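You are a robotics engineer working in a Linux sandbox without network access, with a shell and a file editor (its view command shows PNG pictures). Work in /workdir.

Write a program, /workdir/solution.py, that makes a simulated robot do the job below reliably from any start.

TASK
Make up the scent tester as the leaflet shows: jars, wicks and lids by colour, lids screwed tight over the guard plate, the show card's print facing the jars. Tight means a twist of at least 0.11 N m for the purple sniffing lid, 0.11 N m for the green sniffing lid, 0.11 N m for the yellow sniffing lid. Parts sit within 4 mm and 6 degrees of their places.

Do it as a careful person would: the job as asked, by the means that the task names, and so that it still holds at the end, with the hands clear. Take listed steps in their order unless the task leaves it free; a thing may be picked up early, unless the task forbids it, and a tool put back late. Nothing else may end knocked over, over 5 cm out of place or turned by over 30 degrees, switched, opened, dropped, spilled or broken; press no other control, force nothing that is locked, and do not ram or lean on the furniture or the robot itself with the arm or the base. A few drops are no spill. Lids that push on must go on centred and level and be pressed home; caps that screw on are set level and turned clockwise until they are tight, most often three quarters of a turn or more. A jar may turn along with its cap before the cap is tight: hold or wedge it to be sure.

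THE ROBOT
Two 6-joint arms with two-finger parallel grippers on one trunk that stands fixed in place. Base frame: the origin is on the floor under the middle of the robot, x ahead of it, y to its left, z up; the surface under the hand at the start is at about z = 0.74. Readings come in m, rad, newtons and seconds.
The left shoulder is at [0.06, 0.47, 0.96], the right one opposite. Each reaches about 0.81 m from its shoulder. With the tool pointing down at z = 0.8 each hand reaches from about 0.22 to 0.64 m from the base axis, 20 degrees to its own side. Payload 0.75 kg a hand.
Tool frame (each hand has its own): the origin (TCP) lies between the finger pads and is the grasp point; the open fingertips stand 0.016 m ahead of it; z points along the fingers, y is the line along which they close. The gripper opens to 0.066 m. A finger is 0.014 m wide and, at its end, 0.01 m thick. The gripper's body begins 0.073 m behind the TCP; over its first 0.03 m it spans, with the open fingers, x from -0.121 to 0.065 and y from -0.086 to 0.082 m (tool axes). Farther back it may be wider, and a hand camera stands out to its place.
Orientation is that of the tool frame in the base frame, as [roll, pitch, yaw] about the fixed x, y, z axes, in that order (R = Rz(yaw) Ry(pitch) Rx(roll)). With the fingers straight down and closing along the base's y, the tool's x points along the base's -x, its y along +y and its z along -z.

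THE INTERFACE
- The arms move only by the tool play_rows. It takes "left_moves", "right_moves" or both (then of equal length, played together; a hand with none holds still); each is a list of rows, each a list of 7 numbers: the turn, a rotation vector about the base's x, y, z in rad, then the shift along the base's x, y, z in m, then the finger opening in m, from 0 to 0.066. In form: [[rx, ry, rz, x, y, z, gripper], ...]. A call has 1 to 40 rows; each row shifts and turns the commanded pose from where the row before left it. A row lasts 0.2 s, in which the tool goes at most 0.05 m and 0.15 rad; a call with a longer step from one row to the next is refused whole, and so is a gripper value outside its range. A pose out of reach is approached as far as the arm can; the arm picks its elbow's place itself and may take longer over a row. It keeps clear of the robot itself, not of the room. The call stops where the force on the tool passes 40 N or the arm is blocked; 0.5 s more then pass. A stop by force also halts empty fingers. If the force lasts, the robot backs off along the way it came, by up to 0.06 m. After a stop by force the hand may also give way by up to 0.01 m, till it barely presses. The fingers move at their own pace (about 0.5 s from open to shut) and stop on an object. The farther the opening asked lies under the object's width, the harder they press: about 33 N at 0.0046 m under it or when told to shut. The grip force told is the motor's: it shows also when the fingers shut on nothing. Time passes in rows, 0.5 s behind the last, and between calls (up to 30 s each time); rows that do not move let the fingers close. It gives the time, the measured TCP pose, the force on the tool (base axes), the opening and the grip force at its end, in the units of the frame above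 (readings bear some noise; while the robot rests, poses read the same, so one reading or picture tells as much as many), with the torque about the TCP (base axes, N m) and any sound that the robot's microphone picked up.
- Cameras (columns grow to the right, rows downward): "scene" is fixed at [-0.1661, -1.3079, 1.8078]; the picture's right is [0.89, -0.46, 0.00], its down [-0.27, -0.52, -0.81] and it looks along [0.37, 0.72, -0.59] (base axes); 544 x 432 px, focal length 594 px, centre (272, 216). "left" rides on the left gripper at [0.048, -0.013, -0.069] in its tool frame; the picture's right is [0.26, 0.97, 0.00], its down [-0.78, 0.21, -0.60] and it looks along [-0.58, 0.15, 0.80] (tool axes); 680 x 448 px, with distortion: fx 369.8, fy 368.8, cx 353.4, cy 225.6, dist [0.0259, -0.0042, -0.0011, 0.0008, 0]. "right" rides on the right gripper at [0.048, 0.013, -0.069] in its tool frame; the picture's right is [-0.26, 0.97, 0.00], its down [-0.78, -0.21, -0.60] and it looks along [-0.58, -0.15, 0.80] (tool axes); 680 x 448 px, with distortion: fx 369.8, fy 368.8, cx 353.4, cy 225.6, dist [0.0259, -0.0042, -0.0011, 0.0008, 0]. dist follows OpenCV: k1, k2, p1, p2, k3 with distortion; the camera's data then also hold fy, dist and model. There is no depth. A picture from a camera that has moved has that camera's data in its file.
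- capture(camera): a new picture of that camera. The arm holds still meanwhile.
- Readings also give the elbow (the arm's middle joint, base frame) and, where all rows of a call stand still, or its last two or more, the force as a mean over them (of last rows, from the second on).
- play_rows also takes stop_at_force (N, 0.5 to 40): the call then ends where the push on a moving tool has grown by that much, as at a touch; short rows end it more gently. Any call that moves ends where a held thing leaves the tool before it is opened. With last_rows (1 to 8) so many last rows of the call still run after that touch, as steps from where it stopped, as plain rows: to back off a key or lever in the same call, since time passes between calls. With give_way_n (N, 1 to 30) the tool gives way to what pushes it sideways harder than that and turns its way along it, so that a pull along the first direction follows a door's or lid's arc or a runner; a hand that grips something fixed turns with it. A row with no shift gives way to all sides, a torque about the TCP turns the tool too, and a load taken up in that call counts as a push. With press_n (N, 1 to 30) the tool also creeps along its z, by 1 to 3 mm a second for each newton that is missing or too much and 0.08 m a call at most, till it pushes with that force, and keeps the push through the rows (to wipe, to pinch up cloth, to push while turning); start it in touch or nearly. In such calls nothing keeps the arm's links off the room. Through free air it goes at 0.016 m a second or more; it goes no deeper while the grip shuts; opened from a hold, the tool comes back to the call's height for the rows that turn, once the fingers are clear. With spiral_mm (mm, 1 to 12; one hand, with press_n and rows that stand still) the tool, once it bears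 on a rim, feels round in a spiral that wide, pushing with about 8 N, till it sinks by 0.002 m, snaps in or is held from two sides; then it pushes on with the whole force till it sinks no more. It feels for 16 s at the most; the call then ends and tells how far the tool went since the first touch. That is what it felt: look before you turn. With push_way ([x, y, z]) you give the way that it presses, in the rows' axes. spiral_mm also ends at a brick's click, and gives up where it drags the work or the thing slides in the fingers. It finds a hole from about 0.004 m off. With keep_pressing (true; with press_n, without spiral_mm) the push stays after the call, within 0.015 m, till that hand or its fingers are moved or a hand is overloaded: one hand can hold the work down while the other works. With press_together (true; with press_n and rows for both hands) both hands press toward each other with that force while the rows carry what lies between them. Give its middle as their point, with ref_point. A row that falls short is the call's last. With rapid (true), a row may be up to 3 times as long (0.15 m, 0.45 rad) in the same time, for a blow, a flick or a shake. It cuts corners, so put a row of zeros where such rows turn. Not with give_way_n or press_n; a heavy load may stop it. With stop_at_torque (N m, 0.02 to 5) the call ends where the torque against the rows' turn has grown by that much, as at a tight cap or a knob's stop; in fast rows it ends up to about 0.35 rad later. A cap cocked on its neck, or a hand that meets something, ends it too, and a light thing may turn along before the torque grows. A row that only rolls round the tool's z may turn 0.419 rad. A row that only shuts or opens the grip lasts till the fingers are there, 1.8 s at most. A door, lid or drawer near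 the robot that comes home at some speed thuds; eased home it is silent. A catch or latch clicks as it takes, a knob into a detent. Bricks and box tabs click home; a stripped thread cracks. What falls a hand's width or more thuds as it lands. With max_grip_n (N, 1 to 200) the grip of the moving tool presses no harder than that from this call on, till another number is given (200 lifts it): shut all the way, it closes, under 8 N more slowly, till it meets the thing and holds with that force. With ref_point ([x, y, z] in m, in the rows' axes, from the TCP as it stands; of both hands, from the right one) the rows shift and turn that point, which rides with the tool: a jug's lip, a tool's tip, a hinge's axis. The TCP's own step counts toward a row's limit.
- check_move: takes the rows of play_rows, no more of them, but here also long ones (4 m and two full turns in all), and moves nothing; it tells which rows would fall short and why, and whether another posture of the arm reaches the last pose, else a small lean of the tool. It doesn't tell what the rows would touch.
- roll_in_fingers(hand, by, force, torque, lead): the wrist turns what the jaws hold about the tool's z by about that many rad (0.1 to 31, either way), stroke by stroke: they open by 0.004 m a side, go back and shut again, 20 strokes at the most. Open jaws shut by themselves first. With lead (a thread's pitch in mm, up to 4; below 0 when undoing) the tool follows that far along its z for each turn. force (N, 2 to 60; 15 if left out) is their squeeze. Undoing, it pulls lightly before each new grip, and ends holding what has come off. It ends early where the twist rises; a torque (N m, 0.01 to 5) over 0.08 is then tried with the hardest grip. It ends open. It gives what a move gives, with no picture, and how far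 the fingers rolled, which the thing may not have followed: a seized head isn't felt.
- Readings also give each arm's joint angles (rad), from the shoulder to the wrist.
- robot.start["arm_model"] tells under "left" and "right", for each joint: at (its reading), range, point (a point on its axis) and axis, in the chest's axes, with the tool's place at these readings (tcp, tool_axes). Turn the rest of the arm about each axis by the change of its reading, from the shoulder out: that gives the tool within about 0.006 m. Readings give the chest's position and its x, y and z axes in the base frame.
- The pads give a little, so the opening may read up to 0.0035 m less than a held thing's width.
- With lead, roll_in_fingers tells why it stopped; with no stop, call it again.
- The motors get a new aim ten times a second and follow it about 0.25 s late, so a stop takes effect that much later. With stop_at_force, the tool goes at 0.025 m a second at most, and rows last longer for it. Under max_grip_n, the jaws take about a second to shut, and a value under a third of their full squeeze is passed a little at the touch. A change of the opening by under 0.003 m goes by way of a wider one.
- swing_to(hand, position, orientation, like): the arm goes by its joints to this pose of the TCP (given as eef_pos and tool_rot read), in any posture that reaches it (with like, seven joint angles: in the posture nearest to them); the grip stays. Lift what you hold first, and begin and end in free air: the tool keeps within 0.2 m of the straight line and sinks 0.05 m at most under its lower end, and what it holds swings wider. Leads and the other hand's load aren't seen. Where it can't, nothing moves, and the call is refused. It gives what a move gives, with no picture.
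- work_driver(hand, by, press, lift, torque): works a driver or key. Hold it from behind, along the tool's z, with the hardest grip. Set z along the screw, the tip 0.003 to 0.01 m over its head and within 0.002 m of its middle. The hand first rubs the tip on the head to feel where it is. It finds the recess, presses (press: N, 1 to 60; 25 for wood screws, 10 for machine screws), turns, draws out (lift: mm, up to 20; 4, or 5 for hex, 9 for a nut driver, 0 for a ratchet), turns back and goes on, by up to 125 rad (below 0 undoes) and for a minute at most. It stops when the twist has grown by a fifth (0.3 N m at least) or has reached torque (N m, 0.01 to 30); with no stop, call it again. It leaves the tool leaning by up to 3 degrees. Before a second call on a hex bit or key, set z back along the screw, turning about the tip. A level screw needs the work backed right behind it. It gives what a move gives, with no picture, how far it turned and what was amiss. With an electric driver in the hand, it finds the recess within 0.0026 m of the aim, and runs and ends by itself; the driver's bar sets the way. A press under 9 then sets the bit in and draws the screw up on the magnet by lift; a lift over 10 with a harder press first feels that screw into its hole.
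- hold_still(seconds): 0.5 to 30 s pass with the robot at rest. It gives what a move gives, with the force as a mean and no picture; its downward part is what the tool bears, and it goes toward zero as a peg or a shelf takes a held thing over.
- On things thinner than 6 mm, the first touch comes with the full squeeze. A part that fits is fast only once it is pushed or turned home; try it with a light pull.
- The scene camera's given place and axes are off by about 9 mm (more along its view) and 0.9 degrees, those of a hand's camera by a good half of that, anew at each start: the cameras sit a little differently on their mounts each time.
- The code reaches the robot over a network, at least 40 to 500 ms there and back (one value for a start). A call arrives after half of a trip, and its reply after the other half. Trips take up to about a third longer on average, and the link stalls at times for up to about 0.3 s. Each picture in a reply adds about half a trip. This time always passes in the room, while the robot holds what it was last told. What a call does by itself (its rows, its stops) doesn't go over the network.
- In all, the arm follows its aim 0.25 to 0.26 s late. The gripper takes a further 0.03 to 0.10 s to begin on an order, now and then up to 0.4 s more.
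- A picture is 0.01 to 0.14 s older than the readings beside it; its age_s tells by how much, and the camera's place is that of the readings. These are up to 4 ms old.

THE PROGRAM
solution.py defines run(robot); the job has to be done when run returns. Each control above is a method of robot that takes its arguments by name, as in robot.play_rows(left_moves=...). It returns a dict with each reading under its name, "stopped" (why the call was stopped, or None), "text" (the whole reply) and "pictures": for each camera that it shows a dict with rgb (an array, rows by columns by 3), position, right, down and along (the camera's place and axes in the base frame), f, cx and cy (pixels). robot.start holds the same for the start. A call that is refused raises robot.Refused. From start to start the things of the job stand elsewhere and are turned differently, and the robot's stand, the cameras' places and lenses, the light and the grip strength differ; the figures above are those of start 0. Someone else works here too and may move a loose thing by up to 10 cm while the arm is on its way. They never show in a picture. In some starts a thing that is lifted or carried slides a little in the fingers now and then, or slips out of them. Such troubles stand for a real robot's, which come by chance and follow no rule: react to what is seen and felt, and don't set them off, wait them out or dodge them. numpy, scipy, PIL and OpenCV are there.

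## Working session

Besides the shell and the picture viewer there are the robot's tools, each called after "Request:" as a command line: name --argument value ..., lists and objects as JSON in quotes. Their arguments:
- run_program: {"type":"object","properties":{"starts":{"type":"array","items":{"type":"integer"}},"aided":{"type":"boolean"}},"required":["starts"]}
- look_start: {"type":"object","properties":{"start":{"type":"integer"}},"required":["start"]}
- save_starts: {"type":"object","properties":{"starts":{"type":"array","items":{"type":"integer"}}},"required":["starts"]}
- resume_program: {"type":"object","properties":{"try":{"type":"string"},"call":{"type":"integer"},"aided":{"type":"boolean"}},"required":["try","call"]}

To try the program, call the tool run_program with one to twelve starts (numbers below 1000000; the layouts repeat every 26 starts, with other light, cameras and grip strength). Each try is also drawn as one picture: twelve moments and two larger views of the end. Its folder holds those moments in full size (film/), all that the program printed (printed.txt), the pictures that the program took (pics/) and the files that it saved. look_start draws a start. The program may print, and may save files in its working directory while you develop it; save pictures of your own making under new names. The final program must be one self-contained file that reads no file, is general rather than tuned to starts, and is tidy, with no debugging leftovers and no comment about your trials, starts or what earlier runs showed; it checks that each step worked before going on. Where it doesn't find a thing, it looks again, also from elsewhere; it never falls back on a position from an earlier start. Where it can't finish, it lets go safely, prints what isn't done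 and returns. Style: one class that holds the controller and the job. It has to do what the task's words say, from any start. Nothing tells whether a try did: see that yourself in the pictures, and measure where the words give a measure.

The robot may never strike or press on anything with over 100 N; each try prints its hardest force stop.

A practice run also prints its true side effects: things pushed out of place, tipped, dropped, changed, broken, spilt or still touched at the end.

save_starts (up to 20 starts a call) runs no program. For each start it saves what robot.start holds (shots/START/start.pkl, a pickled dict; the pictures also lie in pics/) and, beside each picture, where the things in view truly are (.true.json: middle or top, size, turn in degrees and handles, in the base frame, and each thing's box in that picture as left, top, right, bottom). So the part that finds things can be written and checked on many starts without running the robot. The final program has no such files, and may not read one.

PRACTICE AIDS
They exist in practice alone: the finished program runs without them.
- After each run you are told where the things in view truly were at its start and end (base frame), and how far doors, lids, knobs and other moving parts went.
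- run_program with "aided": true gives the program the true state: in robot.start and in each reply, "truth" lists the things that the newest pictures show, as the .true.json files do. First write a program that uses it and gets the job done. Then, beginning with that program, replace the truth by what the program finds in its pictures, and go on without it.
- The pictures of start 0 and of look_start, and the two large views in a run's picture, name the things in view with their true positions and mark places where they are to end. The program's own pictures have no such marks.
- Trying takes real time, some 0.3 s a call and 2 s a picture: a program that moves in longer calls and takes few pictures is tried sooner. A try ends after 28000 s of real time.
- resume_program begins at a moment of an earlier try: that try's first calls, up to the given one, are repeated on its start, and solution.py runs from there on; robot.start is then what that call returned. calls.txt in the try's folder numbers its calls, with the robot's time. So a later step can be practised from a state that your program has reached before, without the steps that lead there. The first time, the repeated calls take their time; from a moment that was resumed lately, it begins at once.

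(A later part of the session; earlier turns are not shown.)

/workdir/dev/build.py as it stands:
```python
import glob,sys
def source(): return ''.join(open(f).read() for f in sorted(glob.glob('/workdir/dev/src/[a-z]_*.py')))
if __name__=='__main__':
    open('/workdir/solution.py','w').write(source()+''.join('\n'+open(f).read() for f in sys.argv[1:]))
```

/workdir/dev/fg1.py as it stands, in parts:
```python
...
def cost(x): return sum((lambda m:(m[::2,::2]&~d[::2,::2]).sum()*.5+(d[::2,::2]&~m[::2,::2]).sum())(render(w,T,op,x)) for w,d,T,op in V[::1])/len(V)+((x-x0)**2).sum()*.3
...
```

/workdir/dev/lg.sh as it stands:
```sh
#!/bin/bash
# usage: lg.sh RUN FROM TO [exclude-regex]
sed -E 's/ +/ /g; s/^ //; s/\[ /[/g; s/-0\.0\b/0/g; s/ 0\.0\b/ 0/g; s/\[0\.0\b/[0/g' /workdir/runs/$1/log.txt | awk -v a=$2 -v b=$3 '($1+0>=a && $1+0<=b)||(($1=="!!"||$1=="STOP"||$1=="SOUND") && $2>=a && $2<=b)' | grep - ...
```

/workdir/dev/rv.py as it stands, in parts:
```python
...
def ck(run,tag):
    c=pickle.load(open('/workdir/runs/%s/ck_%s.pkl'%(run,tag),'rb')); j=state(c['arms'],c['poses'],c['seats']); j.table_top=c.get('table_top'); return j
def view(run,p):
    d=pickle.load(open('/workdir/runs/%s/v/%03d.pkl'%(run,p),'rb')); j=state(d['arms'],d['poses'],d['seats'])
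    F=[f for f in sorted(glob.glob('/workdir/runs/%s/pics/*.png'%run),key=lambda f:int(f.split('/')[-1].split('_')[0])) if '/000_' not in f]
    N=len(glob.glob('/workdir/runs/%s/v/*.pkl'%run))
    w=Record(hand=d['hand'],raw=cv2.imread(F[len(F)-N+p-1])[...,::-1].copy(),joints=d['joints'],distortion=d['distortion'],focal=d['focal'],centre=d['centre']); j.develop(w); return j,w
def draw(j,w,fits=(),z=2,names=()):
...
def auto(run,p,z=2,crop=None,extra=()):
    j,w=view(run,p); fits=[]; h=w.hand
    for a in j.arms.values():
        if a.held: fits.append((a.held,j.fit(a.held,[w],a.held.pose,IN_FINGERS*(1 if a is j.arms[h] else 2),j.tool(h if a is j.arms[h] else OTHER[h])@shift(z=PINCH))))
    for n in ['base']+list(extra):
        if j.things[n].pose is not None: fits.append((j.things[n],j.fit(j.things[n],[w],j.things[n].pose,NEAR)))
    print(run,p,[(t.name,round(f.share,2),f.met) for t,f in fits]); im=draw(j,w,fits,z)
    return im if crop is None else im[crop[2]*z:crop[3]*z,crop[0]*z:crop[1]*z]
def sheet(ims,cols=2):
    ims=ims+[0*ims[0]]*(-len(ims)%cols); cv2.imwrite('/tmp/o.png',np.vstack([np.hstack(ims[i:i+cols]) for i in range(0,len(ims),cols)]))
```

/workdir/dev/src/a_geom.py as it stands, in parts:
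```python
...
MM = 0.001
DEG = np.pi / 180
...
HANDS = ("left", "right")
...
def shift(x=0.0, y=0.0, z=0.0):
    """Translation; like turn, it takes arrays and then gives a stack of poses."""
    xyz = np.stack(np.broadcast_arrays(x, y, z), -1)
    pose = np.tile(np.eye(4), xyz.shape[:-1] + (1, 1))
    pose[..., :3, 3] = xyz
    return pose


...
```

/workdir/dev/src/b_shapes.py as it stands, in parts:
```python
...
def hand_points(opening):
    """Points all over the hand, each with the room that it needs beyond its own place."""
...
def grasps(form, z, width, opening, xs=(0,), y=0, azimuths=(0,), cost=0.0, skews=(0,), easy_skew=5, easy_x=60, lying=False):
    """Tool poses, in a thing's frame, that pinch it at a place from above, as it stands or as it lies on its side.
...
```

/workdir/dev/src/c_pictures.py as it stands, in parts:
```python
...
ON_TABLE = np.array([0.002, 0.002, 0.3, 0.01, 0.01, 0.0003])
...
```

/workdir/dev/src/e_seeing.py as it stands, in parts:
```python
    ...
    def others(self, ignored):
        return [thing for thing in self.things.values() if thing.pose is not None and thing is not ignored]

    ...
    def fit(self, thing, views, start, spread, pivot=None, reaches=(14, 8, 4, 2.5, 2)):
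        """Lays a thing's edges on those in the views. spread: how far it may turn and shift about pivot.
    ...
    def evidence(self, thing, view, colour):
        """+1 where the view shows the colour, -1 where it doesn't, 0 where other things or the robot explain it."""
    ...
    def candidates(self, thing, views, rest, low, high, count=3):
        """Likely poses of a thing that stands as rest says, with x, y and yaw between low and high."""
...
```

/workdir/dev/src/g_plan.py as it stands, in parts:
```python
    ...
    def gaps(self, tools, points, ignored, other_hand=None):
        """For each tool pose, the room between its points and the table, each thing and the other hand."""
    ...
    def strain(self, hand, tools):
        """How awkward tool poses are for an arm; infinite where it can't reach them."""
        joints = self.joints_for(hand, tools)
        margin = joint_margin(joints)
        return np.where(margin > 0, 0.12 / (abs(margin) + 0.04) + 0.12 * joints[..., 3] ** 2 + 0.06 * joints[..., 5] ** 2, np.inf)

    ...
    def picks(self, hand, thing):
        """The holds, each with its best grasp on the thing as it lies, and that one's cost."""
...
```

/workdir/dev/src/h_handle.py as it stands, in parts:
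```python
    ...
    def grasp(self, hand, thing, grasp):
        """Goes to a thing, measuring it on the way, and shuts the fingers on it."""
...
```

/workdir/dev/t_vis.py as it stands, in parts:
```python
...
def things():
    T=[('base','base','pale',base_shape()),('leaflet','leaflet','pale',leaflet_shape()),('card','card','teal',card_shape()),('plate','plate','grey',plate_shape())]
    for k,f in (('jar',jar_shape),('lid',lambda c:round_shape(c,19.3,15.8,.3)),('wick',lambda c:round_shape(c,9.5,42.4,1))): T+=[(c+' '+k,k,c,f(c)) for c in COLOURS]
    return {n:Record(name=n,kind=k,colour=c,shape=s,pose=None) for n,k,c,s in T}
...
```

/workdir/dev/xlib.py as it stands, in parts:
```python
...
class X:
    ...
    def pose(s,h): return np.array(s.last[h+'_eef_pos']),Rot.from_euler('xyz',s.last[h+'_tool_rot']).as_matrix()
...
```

Request:
run_program --starts '[0,1,2,8,15,20]' --aided true

```text
start 0: the program ran to its end; ended at 6 s after 3 calls; force stops 0; side effects: none; picture: runs/026_start0/film.png
truly, at the start (base frame, m): tester base middle [0.45, -0.097, 0.754], turned -103.0 degrees; purple scent jar middle [0.62, 0.035, 0.77], turned 151.0 degrees; purple scent wick middle [0.658, 0.201, 0.762], turned -153.0 degrees; green scent jar middle [0.417, 0.098, 0.77], turned 68.0 degrees; green scent wick middle [0.693, 0.093, 0.762], turned -21.0 degrees; yellow scent jar middle [0.499, 0.128, 0.77], turned 97.0 degrees; yellow scent wick middle [0.486, 0.188, 0.762], turned 163.0 degrees; guard plate middle [0.623, -0.122, 0.747], turned -72.0 degrees; teal show card middle [0.625, -0.375, 0.801], turned -106.0 degrees; purple sniffing lid middle [0.481, -0.365, 0.748], turned 87.0 degrees; green sniffing lid middle [0.472,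 -0.256, 0.748], turned 76.0 degrees; yellow sniffing lid middle [0.366, -0.322, 0.748], turned 116.0 degrees; small left-foot grey bear slipper middle [0.387, 0.361, 0.773], turned -88.0 degrees; purple size ticket middle [0.541, 0.355, 0.767], turned -90.0 degrees; grey size ticket middle [0.577, 0.355, 0.767], turned -90.0 degrees; small right-foot purple rabbit slipper middle [0.387, 0.458, 0.768], turned 85.0 degrees
truly, at the end (base frame, m): tester base middle [0.45, -0.097, 0.754], turned -103.0 degrees; purple scent jar middle [0.62, 0.035, 0.77], turned 151.0 degrees; purple scent wick middle [0.658, 0.201, 0.762], turned -153.0 degrees; green scent jar middle [0.417, 0.098, 0.77], turned 68.0 degrees; green scent wick middle [0.693, 0.093, 0.762], turned -21.0 degrees; yellow scent jar middle [0.499, 0.128, 0.77], turned 97.0 degrees; yellow scent wick middle [0.486, 0.188, 0.762], turned 163.0 degrees; guard plate middle [0.623, -0.122, 0.747], turned -72.0 degrees; teal show card middle [0.625, -0.375, 0.801], turned -106.0 degrees; purple sniffing lid middle [0.481, -0.365, 0.748], turned 87.0 degrees; green sniffing lid middle [0.472, -0.256, 0.748], turned 76.0 degrees; yellow sniffing lid middle [0.366, -0.322, 0.748], turned 116.0 degrees; small left-foot grey bear slipper middle [0.387, 0.361, 0.773], turned -88.0 degrees; purple size ticket middle [0.541, 0.355, 0.767], turned -90.0 degrees; grey size ticket middle [0.577, 0.355, 0.767], turned -90.0 degrees; small right-foot purple rabbit slipper middle [0.387, 0.458, 0.768], turned 85.0 degrees
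*a, **k)
             ~^^^^^^^^^^^^^^^
  File "solution.py", line 665, in follow
    self.play(hand, aims)
    ~~~~~~~~~^^^^^^^^^^^^
  File "solution.py", line 1851, in play
    _play1(s, hand, aims, rest, **options)
    ~~~~~~^^^^^^^^^^^^^^^^^^^^^^^^^^^^^^^^
  File "solution.py", line 1759, in g
    m = after(self, r, pre, *a, **k)
TypeError: _play() takes 5 positional arguments but 6 were given

3 calls 0 pics cpu 2

start 1: the program ran to its end; ended at 6 s after 3 calls; force stops 0; side effects: none; picture: runs/026_start1/film.png
truly, at the start (base frame, m): tester base middle [0.417, 0.062, 0.754], turned -87.0 degrees; purple scent jar middle [0.627, 0.214, 0.77], turned -129.0 degrees; purple scent wick middle [0.534, 0.261, 0.762], turned 129.0 degrees; green scent jar middle [0.339, 0.272, 0.77], turned 177.0 degrees; green scent wick middle [0.535, 0.345, 0.762], turned 124.0 degrees; yellow scent jar middle [0.471, 0.219, 0.77], turned -62.0 degrees; yellow scent wick middle [0.412, 0.244, 0.762], turned 55.0 degrees; guard plate middle [0.607, 0.041, 0.747], turned -70.0 degrees; teal show card middle [0.601, -0.172, 0.801], turned -81.0 degrees; purple sniffing lid middle [0.429, -0.255, 0.748], turned -12.0 degrees; green sniffing lid middle [0.478, -0.131, 0.748], turned 36.0 degrees; yellow sniffing lid middle [0.361, -0.145, 0.748], turned 22.0 degrees; small left-foot grey bear slipper middle [0.387, 0.511, 0.773], turned -88.0 degrees; purple size ticket middle [0.541, 0.505, 0.767], turned -90.0 degrees; grey size ticket middle [0.577, 0.505, 0.767], turned -90.0 degrees; ticket holder middle [0.595, 0.505, 0.75], turned -90.0 degrees
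truly, at the end (base frame, m): tester base middle [0.417, 0.062, 0.754], turned -87.0 degrees; purple scent jar middle [0.627, 0.214, 0.77], turned -129.0 degrees; purple scent wick middle [0.534, 0.261, 0.762], turned 129.0 degrees; green scent jar middle [0.339, 0.272, 0.77], turned 177.0 degrees; green scent wick middle [0.535, 0.345, 0.762], turned 124.0 degrees; yellow scent jar middle [0.471, 0.219, 0.77], turned -62.0 degrees; yellow scent wick middle [0.412, 0.244, 0.762], turned 55.0 degrees; guard plate middle [0.607, 0.041, 0.747], turned -70.0 degrees; teal show card middle [0.601, -0.172, 0.801], turned -81.0 degrees; purple sniffing lid middle [0.429, -0.255, 0.748], turned -12.0 degrees; green sniffing lid middle [0.478, -0.131, 0.748], turned 36.0 degrees; yellow sniffing lid middle [0.361, -0.145, 0.748], turned 22.0 degrees; small left-foot grey bear slipper middle [0.387, 0.511, 0.773], turned -88.0 degrees; purple size ticket middle [0.541, 0.505, 0.767], turned -90.0 degrees; grey size ticket middle [0.577, 0.505, 0.767], turned -90.0 degrees; deep shelf board middle [0.396, -0.588, 0.753], turned -90.0 degrees
*a, **k)
             ~^^^^^^^^^^^^^^^
  File "solution.py", line 665, in follow
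    self.play(hand, aims)
    ~~~~~~~~~^^^^^^^^^^^^
  File "solution.py", line 1851, in play
    _play1(s, hand, aims, rest, **options)
    ~~~~~~^^^^^^^^^^^^^^^^^^^^^^^^^^^^^^^^
  File "solution.py", line 1759, in g
    m = after(self, r, pre, *a, **k)
TypeError: _play() takes 5 positional arguments but 6 were given

3 calls 0 pics cpu 2

start 2: the program ran to its end; ended at 6 s after 3 calls; force stops 0; side effects: none; picture: runs/026_start2/film.png
truly, at the start (base frame, m): tester base middle [0.457, 0.034, 0.754], turned -83.0 degrees; purple scent jar middle [0.517, 0.242, 0.77], turned -95.0 degrees; purple scent wick middle [0.419, 0.359, 0.762], turned 108.0 degrees; green scent jar middle [0.398, 0.303, 0.77], turned -12.0 degrees; green scent wick middle [0.595, 0.307, 0.762], turned 28.0 degrees; yellow scent jar middle [0.481, 0.183, 0.77], turned -177.0 degrees; yellow scent wick middle [0.46, 0.356, 0.762], turned -68.0 degrees; guard plate middle [0.656, 0.058, 0.747], turned 95.0 degrees; teal show card middle [0.632, -0.231, 0.801], turned -111.0 degrees; purple sniffing lid middle [0.418, -0.292, 0.748], turned 6.0 degrees; green sniffing lid middle [0.46, -0.178, 0.748], turned 73.0 degrees; yellow sniffing lid middle [0.376, -0.168, 0.748], turned 112.0 degrees; small left-foot grey bear slipper middle [0.387, 0.511, 0.773], turned -88.0 degrees; purple size ticket middle [0.541, 0.505, 0.767], turned -90.0 degrees; grey size ticket middle [0.577, 0.505, 0.767], turned -90.0 degrees; pink size ticket middle [0.613, 0.505, 0.767], turned -90.0 degrees
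truly, at the end (base frame, m): tester base middle [0.457, 0.034, 0.754], turned -83.0 degrees; purple scent jar middle [0.517, 0.242, 0.77], turned -95.0 degrees; purple scent wick middle [0.419, 0.359, 0.762], turned 108.0 degrees; green scent jar middle [0.398, 0.303, 0.77], turned -12.0 degrees; green scent wick middle [0.595, 0.307, 0.762], turned 28.0 degrees; yellow scent jar middle [0.481, 0.183, 0.77], turned -177.0 degrees; yellow scent wick middle [0.46, 0.356, 0.762], turned -68.0 degrees; teal show card middle [0.632, -0.231, 0.801], turned -111.0 degrees; purple sniffing lid middle [0.418, -0.292, 0.748], turned 6.0 degrees; green sniffing lid middle [0.46, -0.178, 0.748], turned 73.0 degrees; yellow sniffing lid middle [0.376, -0.168, 0.748], turned 112.0 degrees; small left-foot grey bear slipper middle [0.387, 0.511, 0.773], turned -88.0 degrees; purple size ticket middle [0.541, 0.505, 0.767], turned -90.0 degrees; grey size ticket middle [0.577, 0.505, 0.767], turned -90.0 degrees; pink size ticket middle [0.613, 0.505, 0.767], turned -90.0 degrees; ticket holder middle [0.595, 0.505, 0.75], turned -90.0 degrees
*a, **k)
             ~^^^^^^^^^^^^^^^
  File "solution.py", line 665, in follow
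    self.play(hand, aims)
    ~~~~~~~~~^^^^^^^^^^^^
  File "solution.py", line 1851, in play
    _play1(s, hand, aims, rest, **options)
    ~~~~~~^^^^^^^^^^^^^^^^^^^^^^^^^^^^^^^^
  File "solution.py", line 1759, in g
    m = after(self, r, pre, *a, **k)
TypeError: _play() takes 5 positional arguments but 6 were given

3 calls 0 pics cpu 2

start 8: the program ran to its end; ended at 6 s after 3 calls; force stops 0; side effects: none; picture: runs/026_start8/film.png
truly, at the start (base frame, m): tester base middle [0.465, -0.058, 0.754], turned -72.0 degrees; purple scent jar middle [0.667, 0.096, 0.77], turned -46.0 degrees; purple scent wick middle [0.659, 0.157, 0.762], turned 37.0 degrees; green scent jar middle [0.437, 0.14, 0.77], turned -36.0 degrees; green scent wick middle [0.568, 0.209, 0.762], turned -90.0 degrees; yellow scent jar middle [0.551, 0.137, 0.77], turned -74.0 degrees; yellow scent wick middle [0.43, 0.256, 0.762], turned 84.0 degrees; guard plate middle [0.654, -0.056, 0.747], turned 74.0 degrees; teal show card middle [0.638, -0.276, 0.801], turned -79.0 degrees; purple sniffing lid middle [0.539, -0.339, 0.748], turned -72.0 degrees; green sniffing lid middle [0.51, -0.251, 0.748], turned -175.0 degrees; yellow sniffing lid middle [0.441, -0.295, 0.748], turned 105.0 degrees; long carton tray middle [0.437, 0.75, 0.753], turned -90.0 degrees; small right-foot purple rabbit slipper middle [0.438, 0.508, 0.768], turned 85.0 degrees; small left-foot grey bear slipper middle [0.437, 0.411, 0.773], turned -88.0 degrees
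truly, at the end (base frame, m): tester base middle [0.465, -0.058, 0.754], turned -72.0 degrees; purple scent jar middle [0.667, 0.096, 0.77], turned -46.0 degrees; purple scent wick middle [0.659, 0.157, 0.762], turned 37.0 degrees; green scent jar middle [0.437, 0.14, 0.77], turned -36.0 degrees; green scent wick middle [0.568, 0.209, 0.762], turned -90.0 degrees; yellow scent jar middle [0.551, 0.137, 0.77], turned -74.0 degrees; yellow scent wick middle [0.43, 0.256, 0.762], turned 84.0 degrees; guard plate middle [0.654, -0.056, 0.747], turned 74.0 degrees; teal show card middle [0.638, -0.276, 0.801], turned -79.0 degrees; purple sniffing lid middle [0.539, -0.339, 0.748], turned -72.0 degrees; green sniffing lid middle [0.51, -0.251, 0.748], turned -175.0 degrees; yellow sniffing lid middle [0.441, -0.295, 0.748], turned 105.0 degrees; long carton tray middle [0.437, 0.75, 0.753], turned -90.0 degrees; small right-foot purple rabbit slipper middle [0.438, 0.508, 0.768], turned 85.0 degrees; deep shelf board middle [0.446, -0.688, 0.753], turned -90.0 degrees; small left-foot grey bear slipper middle [0.437, 0.411, 0.773], turned -88.0 degrees
*a, **k)
             ~^^^^^^^^^^^^^^^
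  File "solution.py", line 665, in follow
    self.play(hand, aims)
    ~~~~~~~~~^^^^^^^^^^^^
  File "solution.py", line 1851, in play
    _play1(s, hand, aims, rest, **options)
    ~~~~~~^^^^^^^^^^^^^^^^^^^^^^^^^^^^^^^^
  File "solution.py", line 1759, in g
    m = after(self, r, pre, *a, **k)
TypeError: _play() takes 5 positional arguments but 6 were given

3 calls 0 pics cpu 2

start 15: the program ran to its end; ended at 6 s after 3 calls; force stops 0; side effects: none; picture: runs/026_start15/film.png
truly, at the start (base frame, m): tester base middle [0.389, 0.073, 0.754], turned -91.0 degrees; purple scent jar middle [0.614, 0.212, 0.77], turned -110.0 degrees; purple scent wick middle [0.632, 0.295, 0.762], turned 73.0 degrees; green scent jar middle [0.421, 0.279, 0.77], turned -178.0 degrees; green scent wick middle [0.723, 0.284, 0.762], turned 109.0 degrees; yellow scent jar middle [0.507, 0.206, 0.77], turned -130.0 degrees; yellow scent wick middle [0.477, 0.325, 0.762], turned -105.0 degrees; guard plate middle [0.604, 0.071, 0.747], turned 108.0 degrees; teal show card middle [0.577, -0.214, 0.801], turned -92.0 degrees; purple sniffing lid middle [0.483, -0.206, 0.748], turned 108.0 degrees; green sniffing lid middle [0.511, -0.045, 0.748], turned 82.0 degrees; yellow sniffing lid middle [0.391, -0.178, 0.748], turned -103.0 degrees; small left-foot grey bear slipper middle [0.387, 0.511, 0.773], turned -88.0 degrees; purple size ticket middle [0.541, 0.505, 0.767], turned -90.0 degrees; grey size ticket middle [0.577, 0.505, 0.767], turned -90.0 degrees; pink size ticket middle [0.613, 0.505, 0.767], turned -90.0 degrees
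truly, at the end (base frame, m): tester base middle [0.389, 0.073, 0.754], turned -91.0 degrees; purple scent jar middle [0.614, 0.212, 0.77], turned -110.0 degrees; purple scent wick middle [0.632, 0.295, 0.762], turned 73.0 degrees; green scent jar middle [0.421, 0.279, 0.77], turned -178.0 degrees; green scent wick middle [0.723, 0.284, 0.762], turned 109.0 degrees; yellow scent jar middle [0.507, 0.206, 0.77], turned -130.0 degrees; yellow scent wick middle [0.477, 0.325, 0.762], turned -105.0 degrees; guard plate middle [0.604, 0.071, 0.747], turned 108.0 degrees; teal show card middle [0.577, -0.214, 0.801], turned -92.0 degrees; purple sniffing lid middle [0.483, -0.206, 0.748], turned 108.0 degrees; green sniffing lid middle [0.511, -0.045, 0.748], turned 82.0 degrees; yellow sniffing lid middle [0.391, -0.178, 0.748], turned -103.0 degrees; small left-foot grey bear slipper middle [0.387, 0.511, 0.773], turned -88.0 degrees; purple size ticket middle [0.541, 0.505, 0.767], turned -90.0 degrees; deep shelf board middle [0.396, -0.588, 0.753], turned -90.0 degrees; grey size ticket middle [0.577, 0.505, 0.767], turned -90.0 degrees
*a, **k)
             ~^^^^^^^^^^^^^^^
  File "solution.py", line 665, in follow
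    self.play(hand, aims)
    ~~~~~~~~~^^^^^^^^^^^^
  File "solution.py", line 1851, in play
    _play1(s, hand, aims, rest, **options)
    ~~~~~~^^^^^^^^^^^^^^^^^^^^^^^^^^^^^^^^
  File "solution.py", line 1759, in g
    m = after(self, r, pre, *a, **k)
TypeError: _play() takes 5 positional arguments but 6 were given

3 calls 0 pics cpu 2

start 20: the program ran to its end; ended at 5 s after 3 calls; force stops 0; side effects: none; picture: runs/026_start20/film.png
truly, at the start (base frame, m): tester base middle [0.471, -0.078, 0.754], turned -93.0 degrees; purple scent jar middle [0.567, 0.152, 0.77], turned -77.0 degrees; purple scent wick middle [0.456, 0.196, 0.762], turned -168.0 degrees; green scent jar middle [0.478, 0.084, 0.77], turned 45.0 degrees; green scent wick middle [0.594, 0.043, 0.762], turned 175.0 degrees; yellow scent jar middle [0.56, 0.091, 0.77], turned 173.0 degrees; yellow scent wick middle [0.363, 0.041, 0.762], turned -21.0 degrees; guard plate middle [0.616, -0.085, 0.747], turned 104.0 degrees; teal show card middle [0.582, -0.401, 0.801], turned -112.0 degrees; purple sniffing lid middle [0.42, -0.261, 0.748], turned -180.0 degrees; green sniffing lid middle [0.549, -0.235, 0.748], turned 8.0 degrees; yellow sniffing lid middle [0.345, -0.097, 0.748], turned -110.0 degrees; card holder middle [0.583, -0.401, 0.752], turned -112.0 degrees; small left-foot grey bear slipper middle [0.387, 0.361, 0.773], turned -88.0 degrees; purple size ticket middle [0.541, 0.355, 0.767], turned -90.0 degrees; grey size ticket middle [0.577, 0.355, 0.767], turned -90.0 degrees
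truly, at the end (base frame, m): tester base middle [0.471, -0.078, 0.754], turned -93.0 degrees; purple scent jar middle [0.567, 0.152, 0.77], turned -77.0 degrees; purple scent wick middle [0.456, 0.196, 0.762], turned -168.0 degrees; green scent jar middle [0.478, 0.084, 0.77], turned 45.0 degrees; green scent wick middle [0.594, 0.043, 0.762], turned 175.0 degrees; yellow scent jar middle [0.56, 0.091, 0.77], turned 173.0 degrees; yellow scent wick middle [0.363, 0.041, 0.762], turned -21.0 degrees; guard plate middle [0.616, -0.085, 0.747], turned 104.0 degrees; teal show card middle [0.582, -0.401, 0.801], turned -112.0 degrees; purple sniffing lid middle [0.42, -0.261, 0.748], turned -180.0 degrees; green sniffing lid middle [0.549, -0.235, 0.748], turned 8.0 degrees; yellow sniffing lid middle [0.345, -0.097, 0.748], turned -110.0 degrees; small left-foot grey bear slipper middle [0.387, 0.361, 0.773], turned -88.0 degrees; purple size ticket middle [0.541, 0.355, 0.767], turned -90.0 degrees; card holder middle [0.583, -0.401, 0.752], turned -112.0 degrees; deep shelf board middle [0.396, -0.738, 0.753], turned -90.0 degrees
*a, **k)
             ~^^^^^^^^^^^^^^^
  File "solution.py", line 665, in follow
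    self.play(hand, aims)
    ~~~~~~~~~^^^^^^^^^^^^
  File "solution.py", line 1851, in play
    _play1(s, hand, aims, rest, **options)
    ~~~~~~^^^^^^^^^^^^^^^^^^^^^^^^^^^^^^^^
  File "solution.py", line 1759, in g
    m = after(self, r, pre, *a, **k)
TypeError: _play() takes 5 positional arguments but 6 were given

3 calls 0 pics cpu 2
```

```bash
cd /workdir/dev; sed -i 's/_play1(s, hand, aims, rest, \*\*options)/_play1(s, hand, aims, rest=rest, **options)/' drop.py; python3 build.py hooks.py drop.py
```

```text
(no output)
```

Request:
run_program --starts '[1,2]' --aided true

```text
start 1: the program ran to its end; ended at 537 s after 251 calls; force stops 0; side effects: scent jar green is still touched; picture: runs/027_start1/film.png
truly, at the start (base frame, m): tester base middle [0.417, 0.062, 0.754], turned -87.0 degrees; purple scent jar middle [0.627, 0.214, 0.77], turned -129.0 degrees; purple scent wick middle [0.534, 0.261, 0.762], turned 129.0 degrees; green scent jar middle [0.339, 0.272, 0.77], turned 177.0 degrees; green scent wick middle [0.535, 0.345, 0.762], turned 124.0 degrees; yellow scent jar middle [0.471, 0.219, 0.77], turned -62.0 degrees; yellow scent wick middle [0.412, 0.244, 0.762], turned 55.0 degrees; guard plate middle [0.607, 0.041, 0.747], turned -70.0 degrees; teal show card middle [0.601, -0.172, 0.801], turned -81.0 degrees; purple sniffing lid middle [0.429, -0.255, 0.748], turned -12.0 degrees; green sniffing lid middle [0.478, -0.131, 0.748], turned 36.0 degrees; yellow sniffing lid middle [0.361, -0.145, 0.748], turned 22.0 degrees; small left-foot grey bear slipper middle [0.387, 0.511, 0.773], turned -88.0 degrees; purple size ticket middle [0.541, 0.505, 0.767], turned -90.0 degrees; grey size ticket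 middle [0.577, 0.505, 0.767], turned -90.0 degrees; ticket holder middle [0.595, 0.505, 0.75], turned -90.0 degrees
truly, at the end (base frame, m): tester base middle [0.417, 0.062, 0.754], turned -87.0 degrees; purple scent jar middle [0.403, 0.126, 0.782], turned -177.0 degrees; purple scent wick middle [0.534, 0.261, 0.762], turned 129.0 degrees; green scent jar middle [0.306, 0.246, 0.76], turned 4.0 degrees; green scent wick middle [0.535, 0.345, 0.762], turned 124.0 degrees; yellow scent jar middle [0.471, 0.219, 0.77], turned -62.0 degrees; yellow scent wick middle [0.412, 0.244, 0.762], turned 55.0 degrees; guard plate middle [0.607, 0.041, 0.747], turned -70.0 degrees; teal show card middle [0.601, -0.172, 0.801], turned -81.0 degrees; purple sniffing lid middle [0.429, -0.255, 0.748], turned -12.0 degrees; green sniffing lid middle [0.478, -0.131, 0.748], turned 36.0 degrees; yellow sniffing lid middle [0.361, -0.145, 0.748], turned 22.0 degrees; small left-foot grey bear slipper middle [0.387, 0.511, 0.773], turned -88.0 degrees; deep shelf board middle [0.396, -0.588, 0.753], turned -90.0 degrees; purple size ticket middle [0.541, 0.505, 0.767], turned -90.0 degrees; small right-foot purple rabbit slipper middle [0.387, 0.608, 0.768], turned 85.0 degrees
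Hitch: the purple jar has slipped from the fingers.
purple jar True
Hitch: the green jar has slipped from the fingers.
Hitch: the green jar isn't where it was.
Hitch: the green jar isn't where it was.
Hitch: the green jar isn't where it was.
Hitch: the green jar isn't where it was.
Hitch: the green jar isn't where it was.
green jar False
251 calls 91 pics cpu 112

start 2: the program ran to its end; ended at 669 s after 300 calls; force stops 0; side effects: none; picture: runs/027_start2/film.png
truly, at the start (base frame, m): tester base middle [0.457, 0.034, 0.754], turned -83.0 degrees; purple scent jar middle [0.517, 0.242, 0.77], turned -95.0 degrees; purple scent wick middle [0.419, 0.359, 0.762], turned 108.0 degrees; green scent jar middle [0.398, 0.303, 0.77], turned -12.0 degrees; green scent wick middle [0.595, 0.307, 0.762], turned 28.0 degrees; yellow scent jar middle [0.481, 0.183, 0.77], turned -177.0 degrees; yellow scent wick middle [0.46, 0.356, 0.762], turned -68.0 degrees; guard plate middle [0.656, 0.058, 0.747], turned 95.0 degrees; teal show card middle [0.632, -0.231, 0.801], turned -111.0 degrees; purple sniffing lid middle [0.418, -0.292, 0.748], turned 6.0 degrees; green sniffing lid middle [0.46, -0.178, 0.748], turned 73.0 degrees; yellow sniffing lid middle [0.376, -0.168, 0.748], turned 112.0 degrees; small left-foot grey bear slipper middle [0.387, 0.511, 0.773], turned -88.0 degrees; purple size ticket middle [0.541, 0.505, 0.767], turned -90.0 degrees; grey size ticket middle [0.577, 0.505, 0.767], turned -90.0 degrees; pink size ticket middle [0.613, 0.505, 0.767], turned -90.0 degrees
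truly, at the end (base frame, m): tester base middle [0.457, 0.034, 0.754], turned -83.0 degrees; purple scent jar middle [0.439, 0.098, 0.782], turned -173.0 degrees; purple scent wick middle [0.419, 0.359, 0.762], turned 108.0 degrees; green scent jar middle [0.446, 0.033, 0.782], turned -173.0 degrees; green scent wick middle [0.595, 0.307, 0.762], turned 28.0 degrees; yellow scent jar middle [0.581, 0.088, 0.76], turned 26.0 degrees; yellow scent wick middle [0.46, 0.356, 0.762], turned -68.0 degrees; guard plate middle [0.656, 0.058, 0.747], turned 95.0 degrees; teal show card middle [0.632, -0.231, 0.801], turned -111.0 degrees; purple sniffing lid middle [0.418, -0.292, 0.748], turned 6.0 degrees; green sniffing lid middle [0.46, -0.178, 0.748], turned 73.0 degrees; yellow sniffing lid middle [0.376, -0.168, 0.748], turned 112.0 degrees; card holder middle [0.633, -0.232, 0.752], turned -111.0 degrees; small left-foot grey bear slipper middle [0.387, 0.511, 0.773], turned -88.0 degrees; small right-foot purple rabbit slipper middle [0.388, 0.608, 0.768], turned 85.0 degrees; purple size ticket middle [0.541, 0.505, 0.767], turned -90.0 degrees
Hitch: the purple jar has slipped from the fingers.
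Hitch: the base isn't where it was.
purple jar True
Hitch: the green jar has slipped from the fingers.
green jar True
Hitch: the yellow jar has slipped from the fingers.
Hitch: no way was found to take the yellow jar to its place.
Hitch: no way was found to take the yellow jar to its place.
Hitch: no way was found to take the yellow jar to its place.
Hitch: no way was found to take the yellow jar to its place.
Hitch: no way was found to take the yellow jar to its place.
yellow jar False
300 calls 111 pics cpu 140
```

```bash
cd /workdir/dev; grep DROP /workdir/runs/027_*/log.txt; ./lg.sh 027_start1 60 260 'settle|slide|travel|sink|fingers|advance|recover' | head -70;  ./lg.sh 027_start2 60 260 'settle|slide|travel|sink|fingers|advance|recover' | head -70
```

```text
/workdir/runs/027_start1/log.txt:DROP purple jar 11 15 [409.94 125.82 831.08]
/workdir/runs/027_start1/log.txt:DROP green jar 12 23 [401.67 144.39 853.24]
/workdir/runs/027_start2/log.txt:DROP purple jar 6 14 [490.95 160.33 845.38]
/workdir/runs/027_start2/log.txt:DROP green jar 13 21 [467.90  82.08 852.89]
/workdir/runs/027_start2/log.txt:DROP yellow jar 9 16 [482.61   8.57 849.79]
63 p27 measure_held purple jar share 0.96 met 107 n1 r[-0.3 -0.5 0.4] t[-0.8 -0.1 0.3]
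63 p27 plan ======== purple jar left cost 1.0 direct held
85 p35 locate purple jar 0 
85 p35 locate_fallen purple jar r[0 0.1 97.9] t[-66.1 36.9 27.5] share 0.95 met 244 n35
85 p35 plan ======== purple jar left cost 1.0 direct tilt 0 w 40 sq True
88 p36 sight purple jar share 0.97 met 122 n1 r[-0.1 0.1 -0.2] t[-0.6 -0.4 0.9] seat r[-0.1 -0.1 0] t[0.2 46.3 16.8]
90 p37 sight purple jar share 0.98 met 127 n1 r[0 0 0.1] t[0 -0.1 0.3] seat r[-0.1 -0.1 0] t[0.3 46.3 17.0]
95 p38 measure_held purple jar share 1.00 met 102 n1 r[0.1 0 -0.1] t[-0.2 -0.2 -0.1]
95 p38 plan ======== purple jar left cost 0.8 direct held
97 p39 sight base share 0.98 met 210 n1 r[0 0.3 0.1] t[-0.2 -0.1 0.5]
97 p39 measure_held purple jar share 0.99 met 101 n2 r[0.1 0 -0.2] t[0.1 -0.1 -0.1]
99 p40 sight base share 0.97 met 218 n1 r[-0.1 -0.1 0] t[0.2 0.4 0.4]
99 p40 measure_held purple jar share 0.99 met 101 n2 r[0 0 0.1] t[0 0 0]
105 p40 lower purple jar True 0.5
110 p41 sight base share 0.98 met 373 n1 r[0.1 0 0] t[-0.3 -0.1 -0.1]
110 p41 plan ======== green jar left cost 1.1 direct tilt 0 w 40 sq True
112 p42 sight green jar share 0.91 met 115 n1 r[-0.2 0 -0.2] t[0.2 -0.5 0.1]
114 p43 sight green jar share 0.91 met 118 n1 r[0.3 -0.2 -0.1] t[0.6 0.3 -0.4]
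118 p44 measure_held green jar share 0.98 met 100 n1 r[-0.2 0 0] t[0.7 -0.2 0.4]
118 p44 plan ======== green jar left cost 0.8 direct held
140 p52 locate green jar 0.4126984126984127 [307.14 237.93 740.00] 5 up 1.0
140 p52 locate_fallen green jar False share 0.53 met 31 n22
140 p52 plan ======== green jar left cost 1.1 direct tilt 0 w 40 sq True
143 p53 locate green jar 0 
!! 143 sight the green jar isn't where it was [green jar 0.38/125][green jar 0.37/125]
164 p61 locate green jar 0.5087719298245614 [268.37 227.53 760.00] 5 up 0
164 p61 locate_fallen green jar False share 0.47 met 34 n22
164 p61 plan ======== green jar left cost 7.1 direct tilt 68 w 40 sq True
167 p62 locate green jar 0 
!! 167 sight the green jar isn't where it was [green jar 0.21/84][green jar 0.27/98]
188 p70 locate green jar 0.47540983606557374 [268.37 229.92 760.00] 6 up 0
188 p70 locate_fallen green jar False share 0.54 met 31 n22
188 p70 plan ======== green jar left cost 7.1 direct tilt 68 w 40 sq True
191 p71 locate green jar 0 
!! 191 sight the green jar isn't where it was [green jar 0.17/84][green jar 0.24/98]
212 p79 locate green jar 0.4915254237288136 [267.86 230.15 760.00] 5 up 0
212 p79 locate_fallen green jar False share 0.50 met 35 n22
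212 p79 plan ======== green jar left cost 7.1 direct tilt 68 w 40 sq True
215 p80 sight green jar share 0.25 met 21 n1 r[0 0 0] t[0 0 0]
220 p81 locate green jar 0 
!! 220 sight the green jar isn't where it was [green jar 0.20/82][green jar 0.37/126]
241 p89 locate green jar 0.45 [267.15 231.79 760.00] 4 up 0
241 p89 locate_fallen green jar False share 0.36 met 33 n22
241 p89 plan ======== green jar left cost 7.0 direct tilt 68 w 40 sq True
244 p90 sight green jar share 0.23 met 19 n1 r[0 0 0] t[0 0 0]
251 p91 locate green jar 0 
!! 251 sight the green jar isn't where it was [green jar 0.17/83][green jar 0.30/119]
60 p26 sight purple jar share 0.95 met 122 n1 r[-0.1 0 0] t[-0.1 0.1 0.1]
65 p27 measure_held purple jar share 0.99 met 100 n1 r[0 -0.1 0.3] t[-1.0 0.3 0.8]
65 p27 plan ======== purple jar left cost 0.7 direct held
87 p35 locate purple jar 0.8503184713375797 [491.06 210.89 759.83] 66 up 0
87 p35 plan ======== purple jar left cost 6.7 direct tilt 68 w 40 sq True
90 p36 sight purple jar share 0.85 met 71 n1 r[0 0 -0.1] t[-0.4 0.5 -0.7]
92 p37 sight purple jar share 0.89 met 74 n1 r[0 -0.1 0] t[-0.2 0.2 0]
96 p38 measure_held purple jar share 0.78 met 50 n6 r[0.2 0.1 0.2] t[0.6 0.2 1.3]
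96 p38 plan ======== purple jar left cost 2.4 direct held
98 p39 locate base 0 
!! 98 sight the base isn't where it was [base 0.55/126][base 0.11/210]
108 p43 locate base 0.959349593495935 [461.39 27.89 740.04] -84 up 1.0
108 p43 plan ======== purple jar left cost 3.4 direct held
111 p44 sight base share 0.55 met 71 n1 r[0 0 0] t[0 0 0]
111 p44 measure_held purple jar share 0.91 met 58 n2 r[0.2 0 0] t[-0.3 0.1 0.2]
113 p45 sight base share 0.59 met 97 n1 r[0 0 0] t[0 0 0]
113 p45 measure_held purple jar share 0.89 met 57 n2 r[0.1 0.1 0] t[0.1 0 -0.1]
116 p45 lower purple jar True 0.8
121 p46 sight base share 0.54 met 43 n1 r[0 0 0] t[0 0 0]
121 p46 plan ======== green jar left cost 1.4 direct tilt 7 w 40 sq True
123 p47 sight green jar share 0.88 met 112 n1 r[0 0.1 -0.7] t[0.1 -0.5 -0.5]
126 p48 sight green jar share 0.94 met 122 n1 r[0.2 0 -0.7] t[0.7 0.1 -0.1]
130 p49 measure_held green jar share 0.99 met 103 n1 r[-0.1 -0.3 -0.4] t[0.1 0.3 0.9]
130 p49 plan ======== green jar left cost 0.9 direct held
152 p57 locate green jar 0.8398169336384439 [559.02 56.62 759.18] -64 up 0
152 p57 plan ======== green jar left cost 12.9 table tilt 60 w 40 sq True
155 p58 sight green jar share 0.90 met 66 n1 r[0.1 0.1 0.2] t[0.5 -1.0 -0.4]
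157 p59 sight green jar share 0.89 met 75 n1 r[-0.1 0.1 -0.2] t[0 0 0.2]
164 p60 measure_held green jar share 0.94 met 61 n1 r[-0.2 -1.1 0.2] t[1.2 0.4 2.6]
164 p60 plan ======== green jar left cost 6.5 table held
166 p61 measure_held green jar share 0.91 met 58 n1 r[0 0.2 -0.2] t[0.3 0 -0.1]
173 p62 sight green jar share 0.99 met 74 n1 r[0.2 -0.1 0.1] t[0.2 -0.2 -0.7]
173 p62 plan ======== green jar left cost 4.0 direct tilt 45 w 40 sq True
175 p63 sight green jar share 0.95 met 126 n1 r[0.1 -0.1 0.2] t[0.5 1.4 -0.3]
178 p64 sight green jar share 0.95 met 104 n1 r[0.1 -0.1 -0.2] t[0.1 -0.1 0.1]
183 p65 measure_held green jar share 0.82 met 64 n1 r[0.1 0.3 0.3] t[-0.5 0.2 0.1]
183 p65 plan ======== green jar left cost 1.6 direct held
185 p66 sight base share 0.72 met 94 n1 r[-0.2 0.4 -0.2] t[0.6 0.8 1.0]
185 p66 measure_held green jar share 0.85 met 67 n2 r[-0.5 -0.8 -0.3] t[-0.2 0.2 0]
187 p67 sight base share 0.75 met 102 n1 r[0.2 0.1 0.3] t[-0.2 -0.1 0.3]
187 p67 measure_held green jar share 0.85 met 66 n2 r[0.2 -0.6 0.1] t[0.1 0 -0.2]
190 p67 lower green jar True 0.7
195 p68 sight base share 0.85 met 140 n1 r[0 0 0.1] t[-0.1 -0.4 -0.2]
195 p68 plan ======== yellow jar left cost 2.2 direct tilt 23 w 40 sq True
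197 p69 sight yellow jar share 0.97 met 111 n1 r[0 0 -0.3] t[0.5 -0.9 -0.6]
199 p70 sight yellow jar share 0.93 met 123 n1 r[0 0.1 -0.2] t[0 -0.3 -0.2]
206 p71 measure_held yellow jar share 0.90 met 101 n1 r[0.5 0 -0.1] t[0.5 0.3 0.6]
206 p71 plan ======== yellow jar left cost 1.2 direct held
228 p79 locate yellow jar 0.8931623931623932 [559.21 69.40 759.27] 24 up 0
228 p79 plan ======== yellow jar left cost inf direct tilt 60 w 40 sq True
246 p87 plan ======== yellow jar left cost inf direct tilt 60 w 40 sq True
```

```bash
cd /workdir/dev; cat > t11.py <<'E'
from rv import *
R='027_start1'
ims=[auto(R,p,1) for p in (45,46,53,62)]
R='027_start2'
ims+=[auto(R,p,1,extra=['yellow jar']) for p in (82,39)]
sheet(ims)
E
python3 t11.py
```

```text
027_start1 45 [('base', np.float64(0.98), 564)]
027_start1 46 [('base', np.float64(0.91), 315)]
027_start1 53 [('base', np.float64(0.95), 326)]
027_start1 62 [('base', np.float64(1.0), 9)]
027_start2 82 [('base', np.float64(0.99), 310), ('yellow jar', np.float64(0.94), 102)]
027_start2 39 [('purple jar', np.float64(0.92), 59), ('base', np.float64(0.53), 66), ('yellow jar', np.float64(0.78), 59)]
```

View /tmp/o.png

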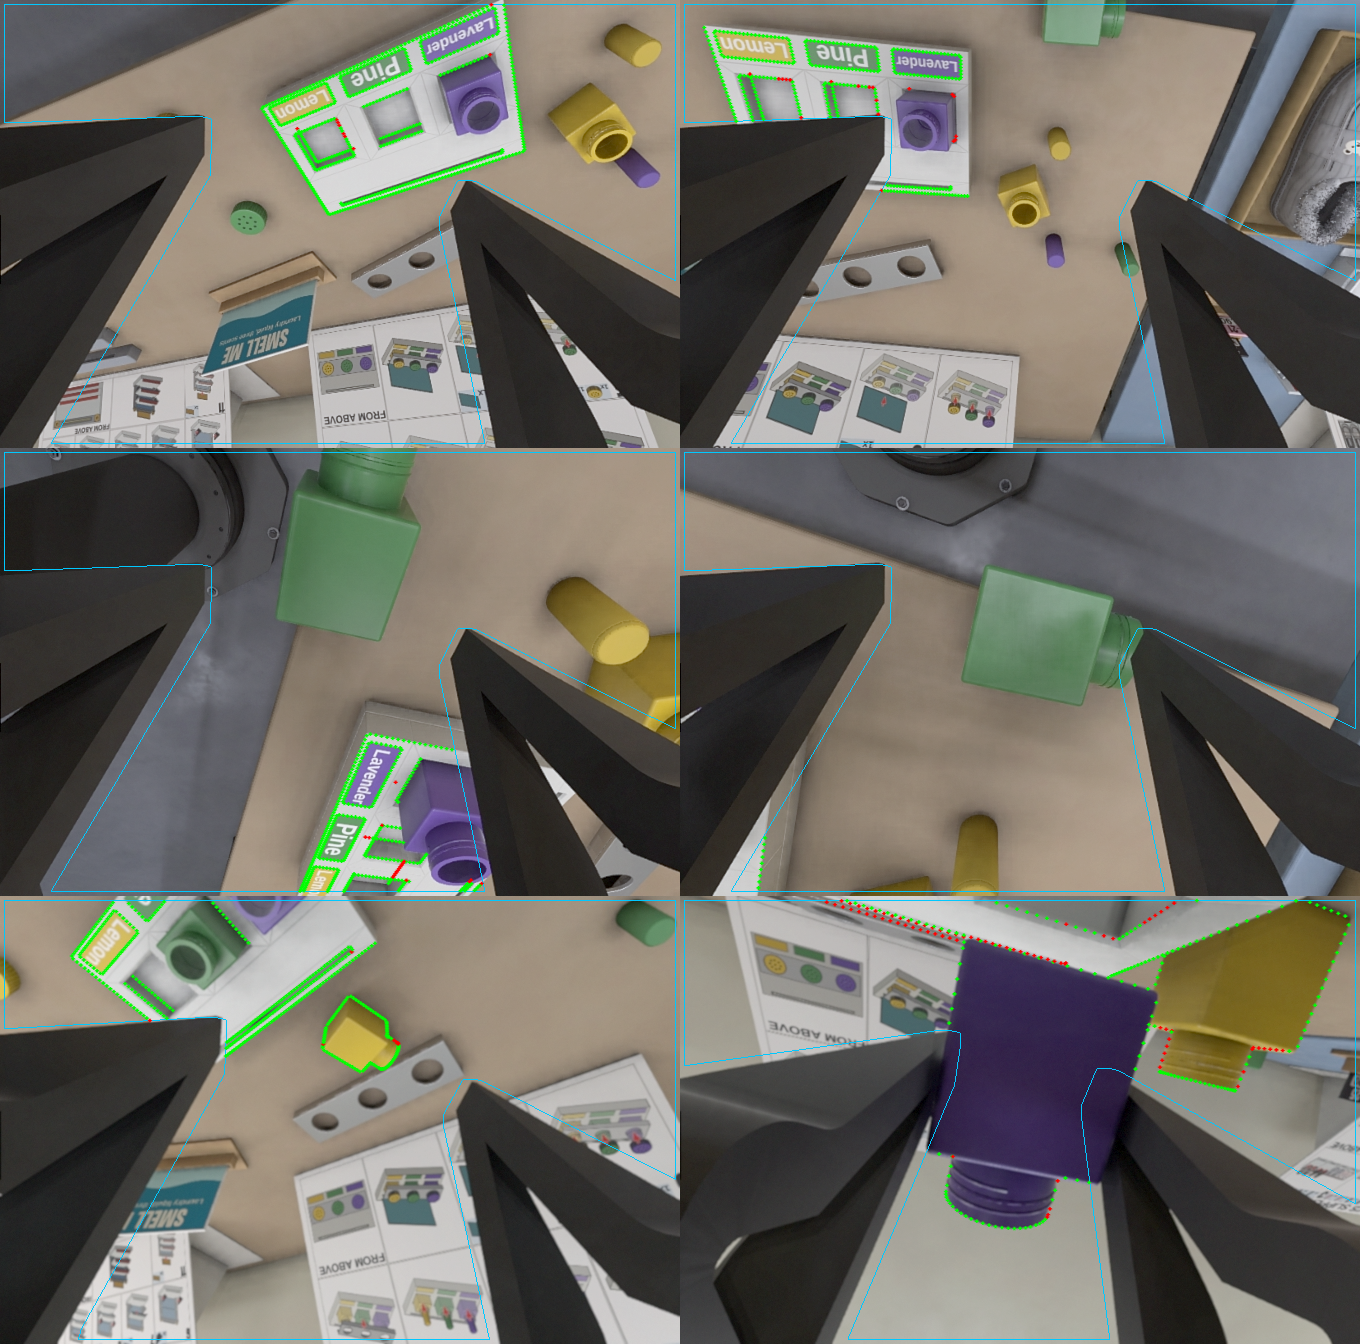

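```bash
cd /workdir/dev; cat > t11.py <<'E'
from rv import *
R='027_start1'
j,w=view(R,62); t=j.things['green jar']; m=t.pose[:2,3]; t.pose=None
C=j.candidates(t,[w],t.rests[1],(*m-.13,0),(*m+.13,6.283),5)
F=[j.fit(t,[w],P,ON_TABLE) for P in C]
for P,f in zip(C,F): print((P@shift(z=.03))[:3,3]/MM,np.arctan2(P[1,2],P[0,2])/DEG,f.share,f.met)
ev=j.evidence(t,w,'green')
sheet([draw(j,w,[(t,F[0])],1),cv2.cvtColor(((ev+1)*127).astype(np.uint8),cv2.COLOR_GRAY2BGR)])
print(cv2.cvtColor(w.rgb,cv2.COLOR_RGB2HSV)[150:240:15,300:420:20,1])
R='027_start2'; j=ck(R,'0228'); t=j.things['yellow jar']
for h in HANDS:
    p=j.picks(h,t); k=np.flatnonzero(np.isfinite(p.cost)); print(h,p.cost[k],[int(np.arccos(-t.grasps.held[g][2,2])/DEG) for g in p.grasp[k]])
    G=t.grasps; T=t.pose@G.pick; s=j.strain(h,T); k=np.flatnonzero(np.isfinite(s)&(T[:,2,2]<-.5)&(abs(T[:,2,1])<.2))
    g=j.gaps(T[k],hand_points(.054),t); names=['table']+[o.name for o in j.others(t)]
    for a,r in zip(k,g): print(a,round(np.arcsin(-T[a][2,0])/DEG),G.width[a],names[r.argmin()],round(r.min()/MM,1))
E
python3 t11.py
```

```text
[309.29 240.64 760.00] 106.8718479833317 0.4533333333333333 34
[309.89 258.23 760.00] -92.25789663123217 0.1553398058252427 16
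[298.97 241.68 760.00] 6.749800925263055 0.1559633027522936 17
[319.69 248.22 760.00] 157.4953549228046 0.08108108108108109 9
[306.83 249.04 760.00] -52.88405790053102 0.08163265306122448 8
[[  0.39   0.26   0.27   0.24   0.24   0.26]
 [  0.28   0.30   0.28   0.24   0.25   0.30]
 [  0.31   0.31   0.29   0.28   0.31   0.40]
 [  0.35   0.33   0.32   0.32   0.37   0.39]
 [  0.36   0.36   0.36   0.35   0.41   0.40]
 [  0.39   0.37   0.37   0.35   0.40   0.40]]
left [] []Traceback (most recent call last):
  File "/workdir/dev/t11.py", line 14, in <module>
    g=j.gaps(T[k],hand_points(.054),t); names=['table']+[o.name for o in j.others(t)]
  File "<string>", line 1190, in gaps
    return umr_minimum(a, axis, None, out, keepdims, initial, where)
ValueError: zero-size array to reduction operation minimum which has no identity
```

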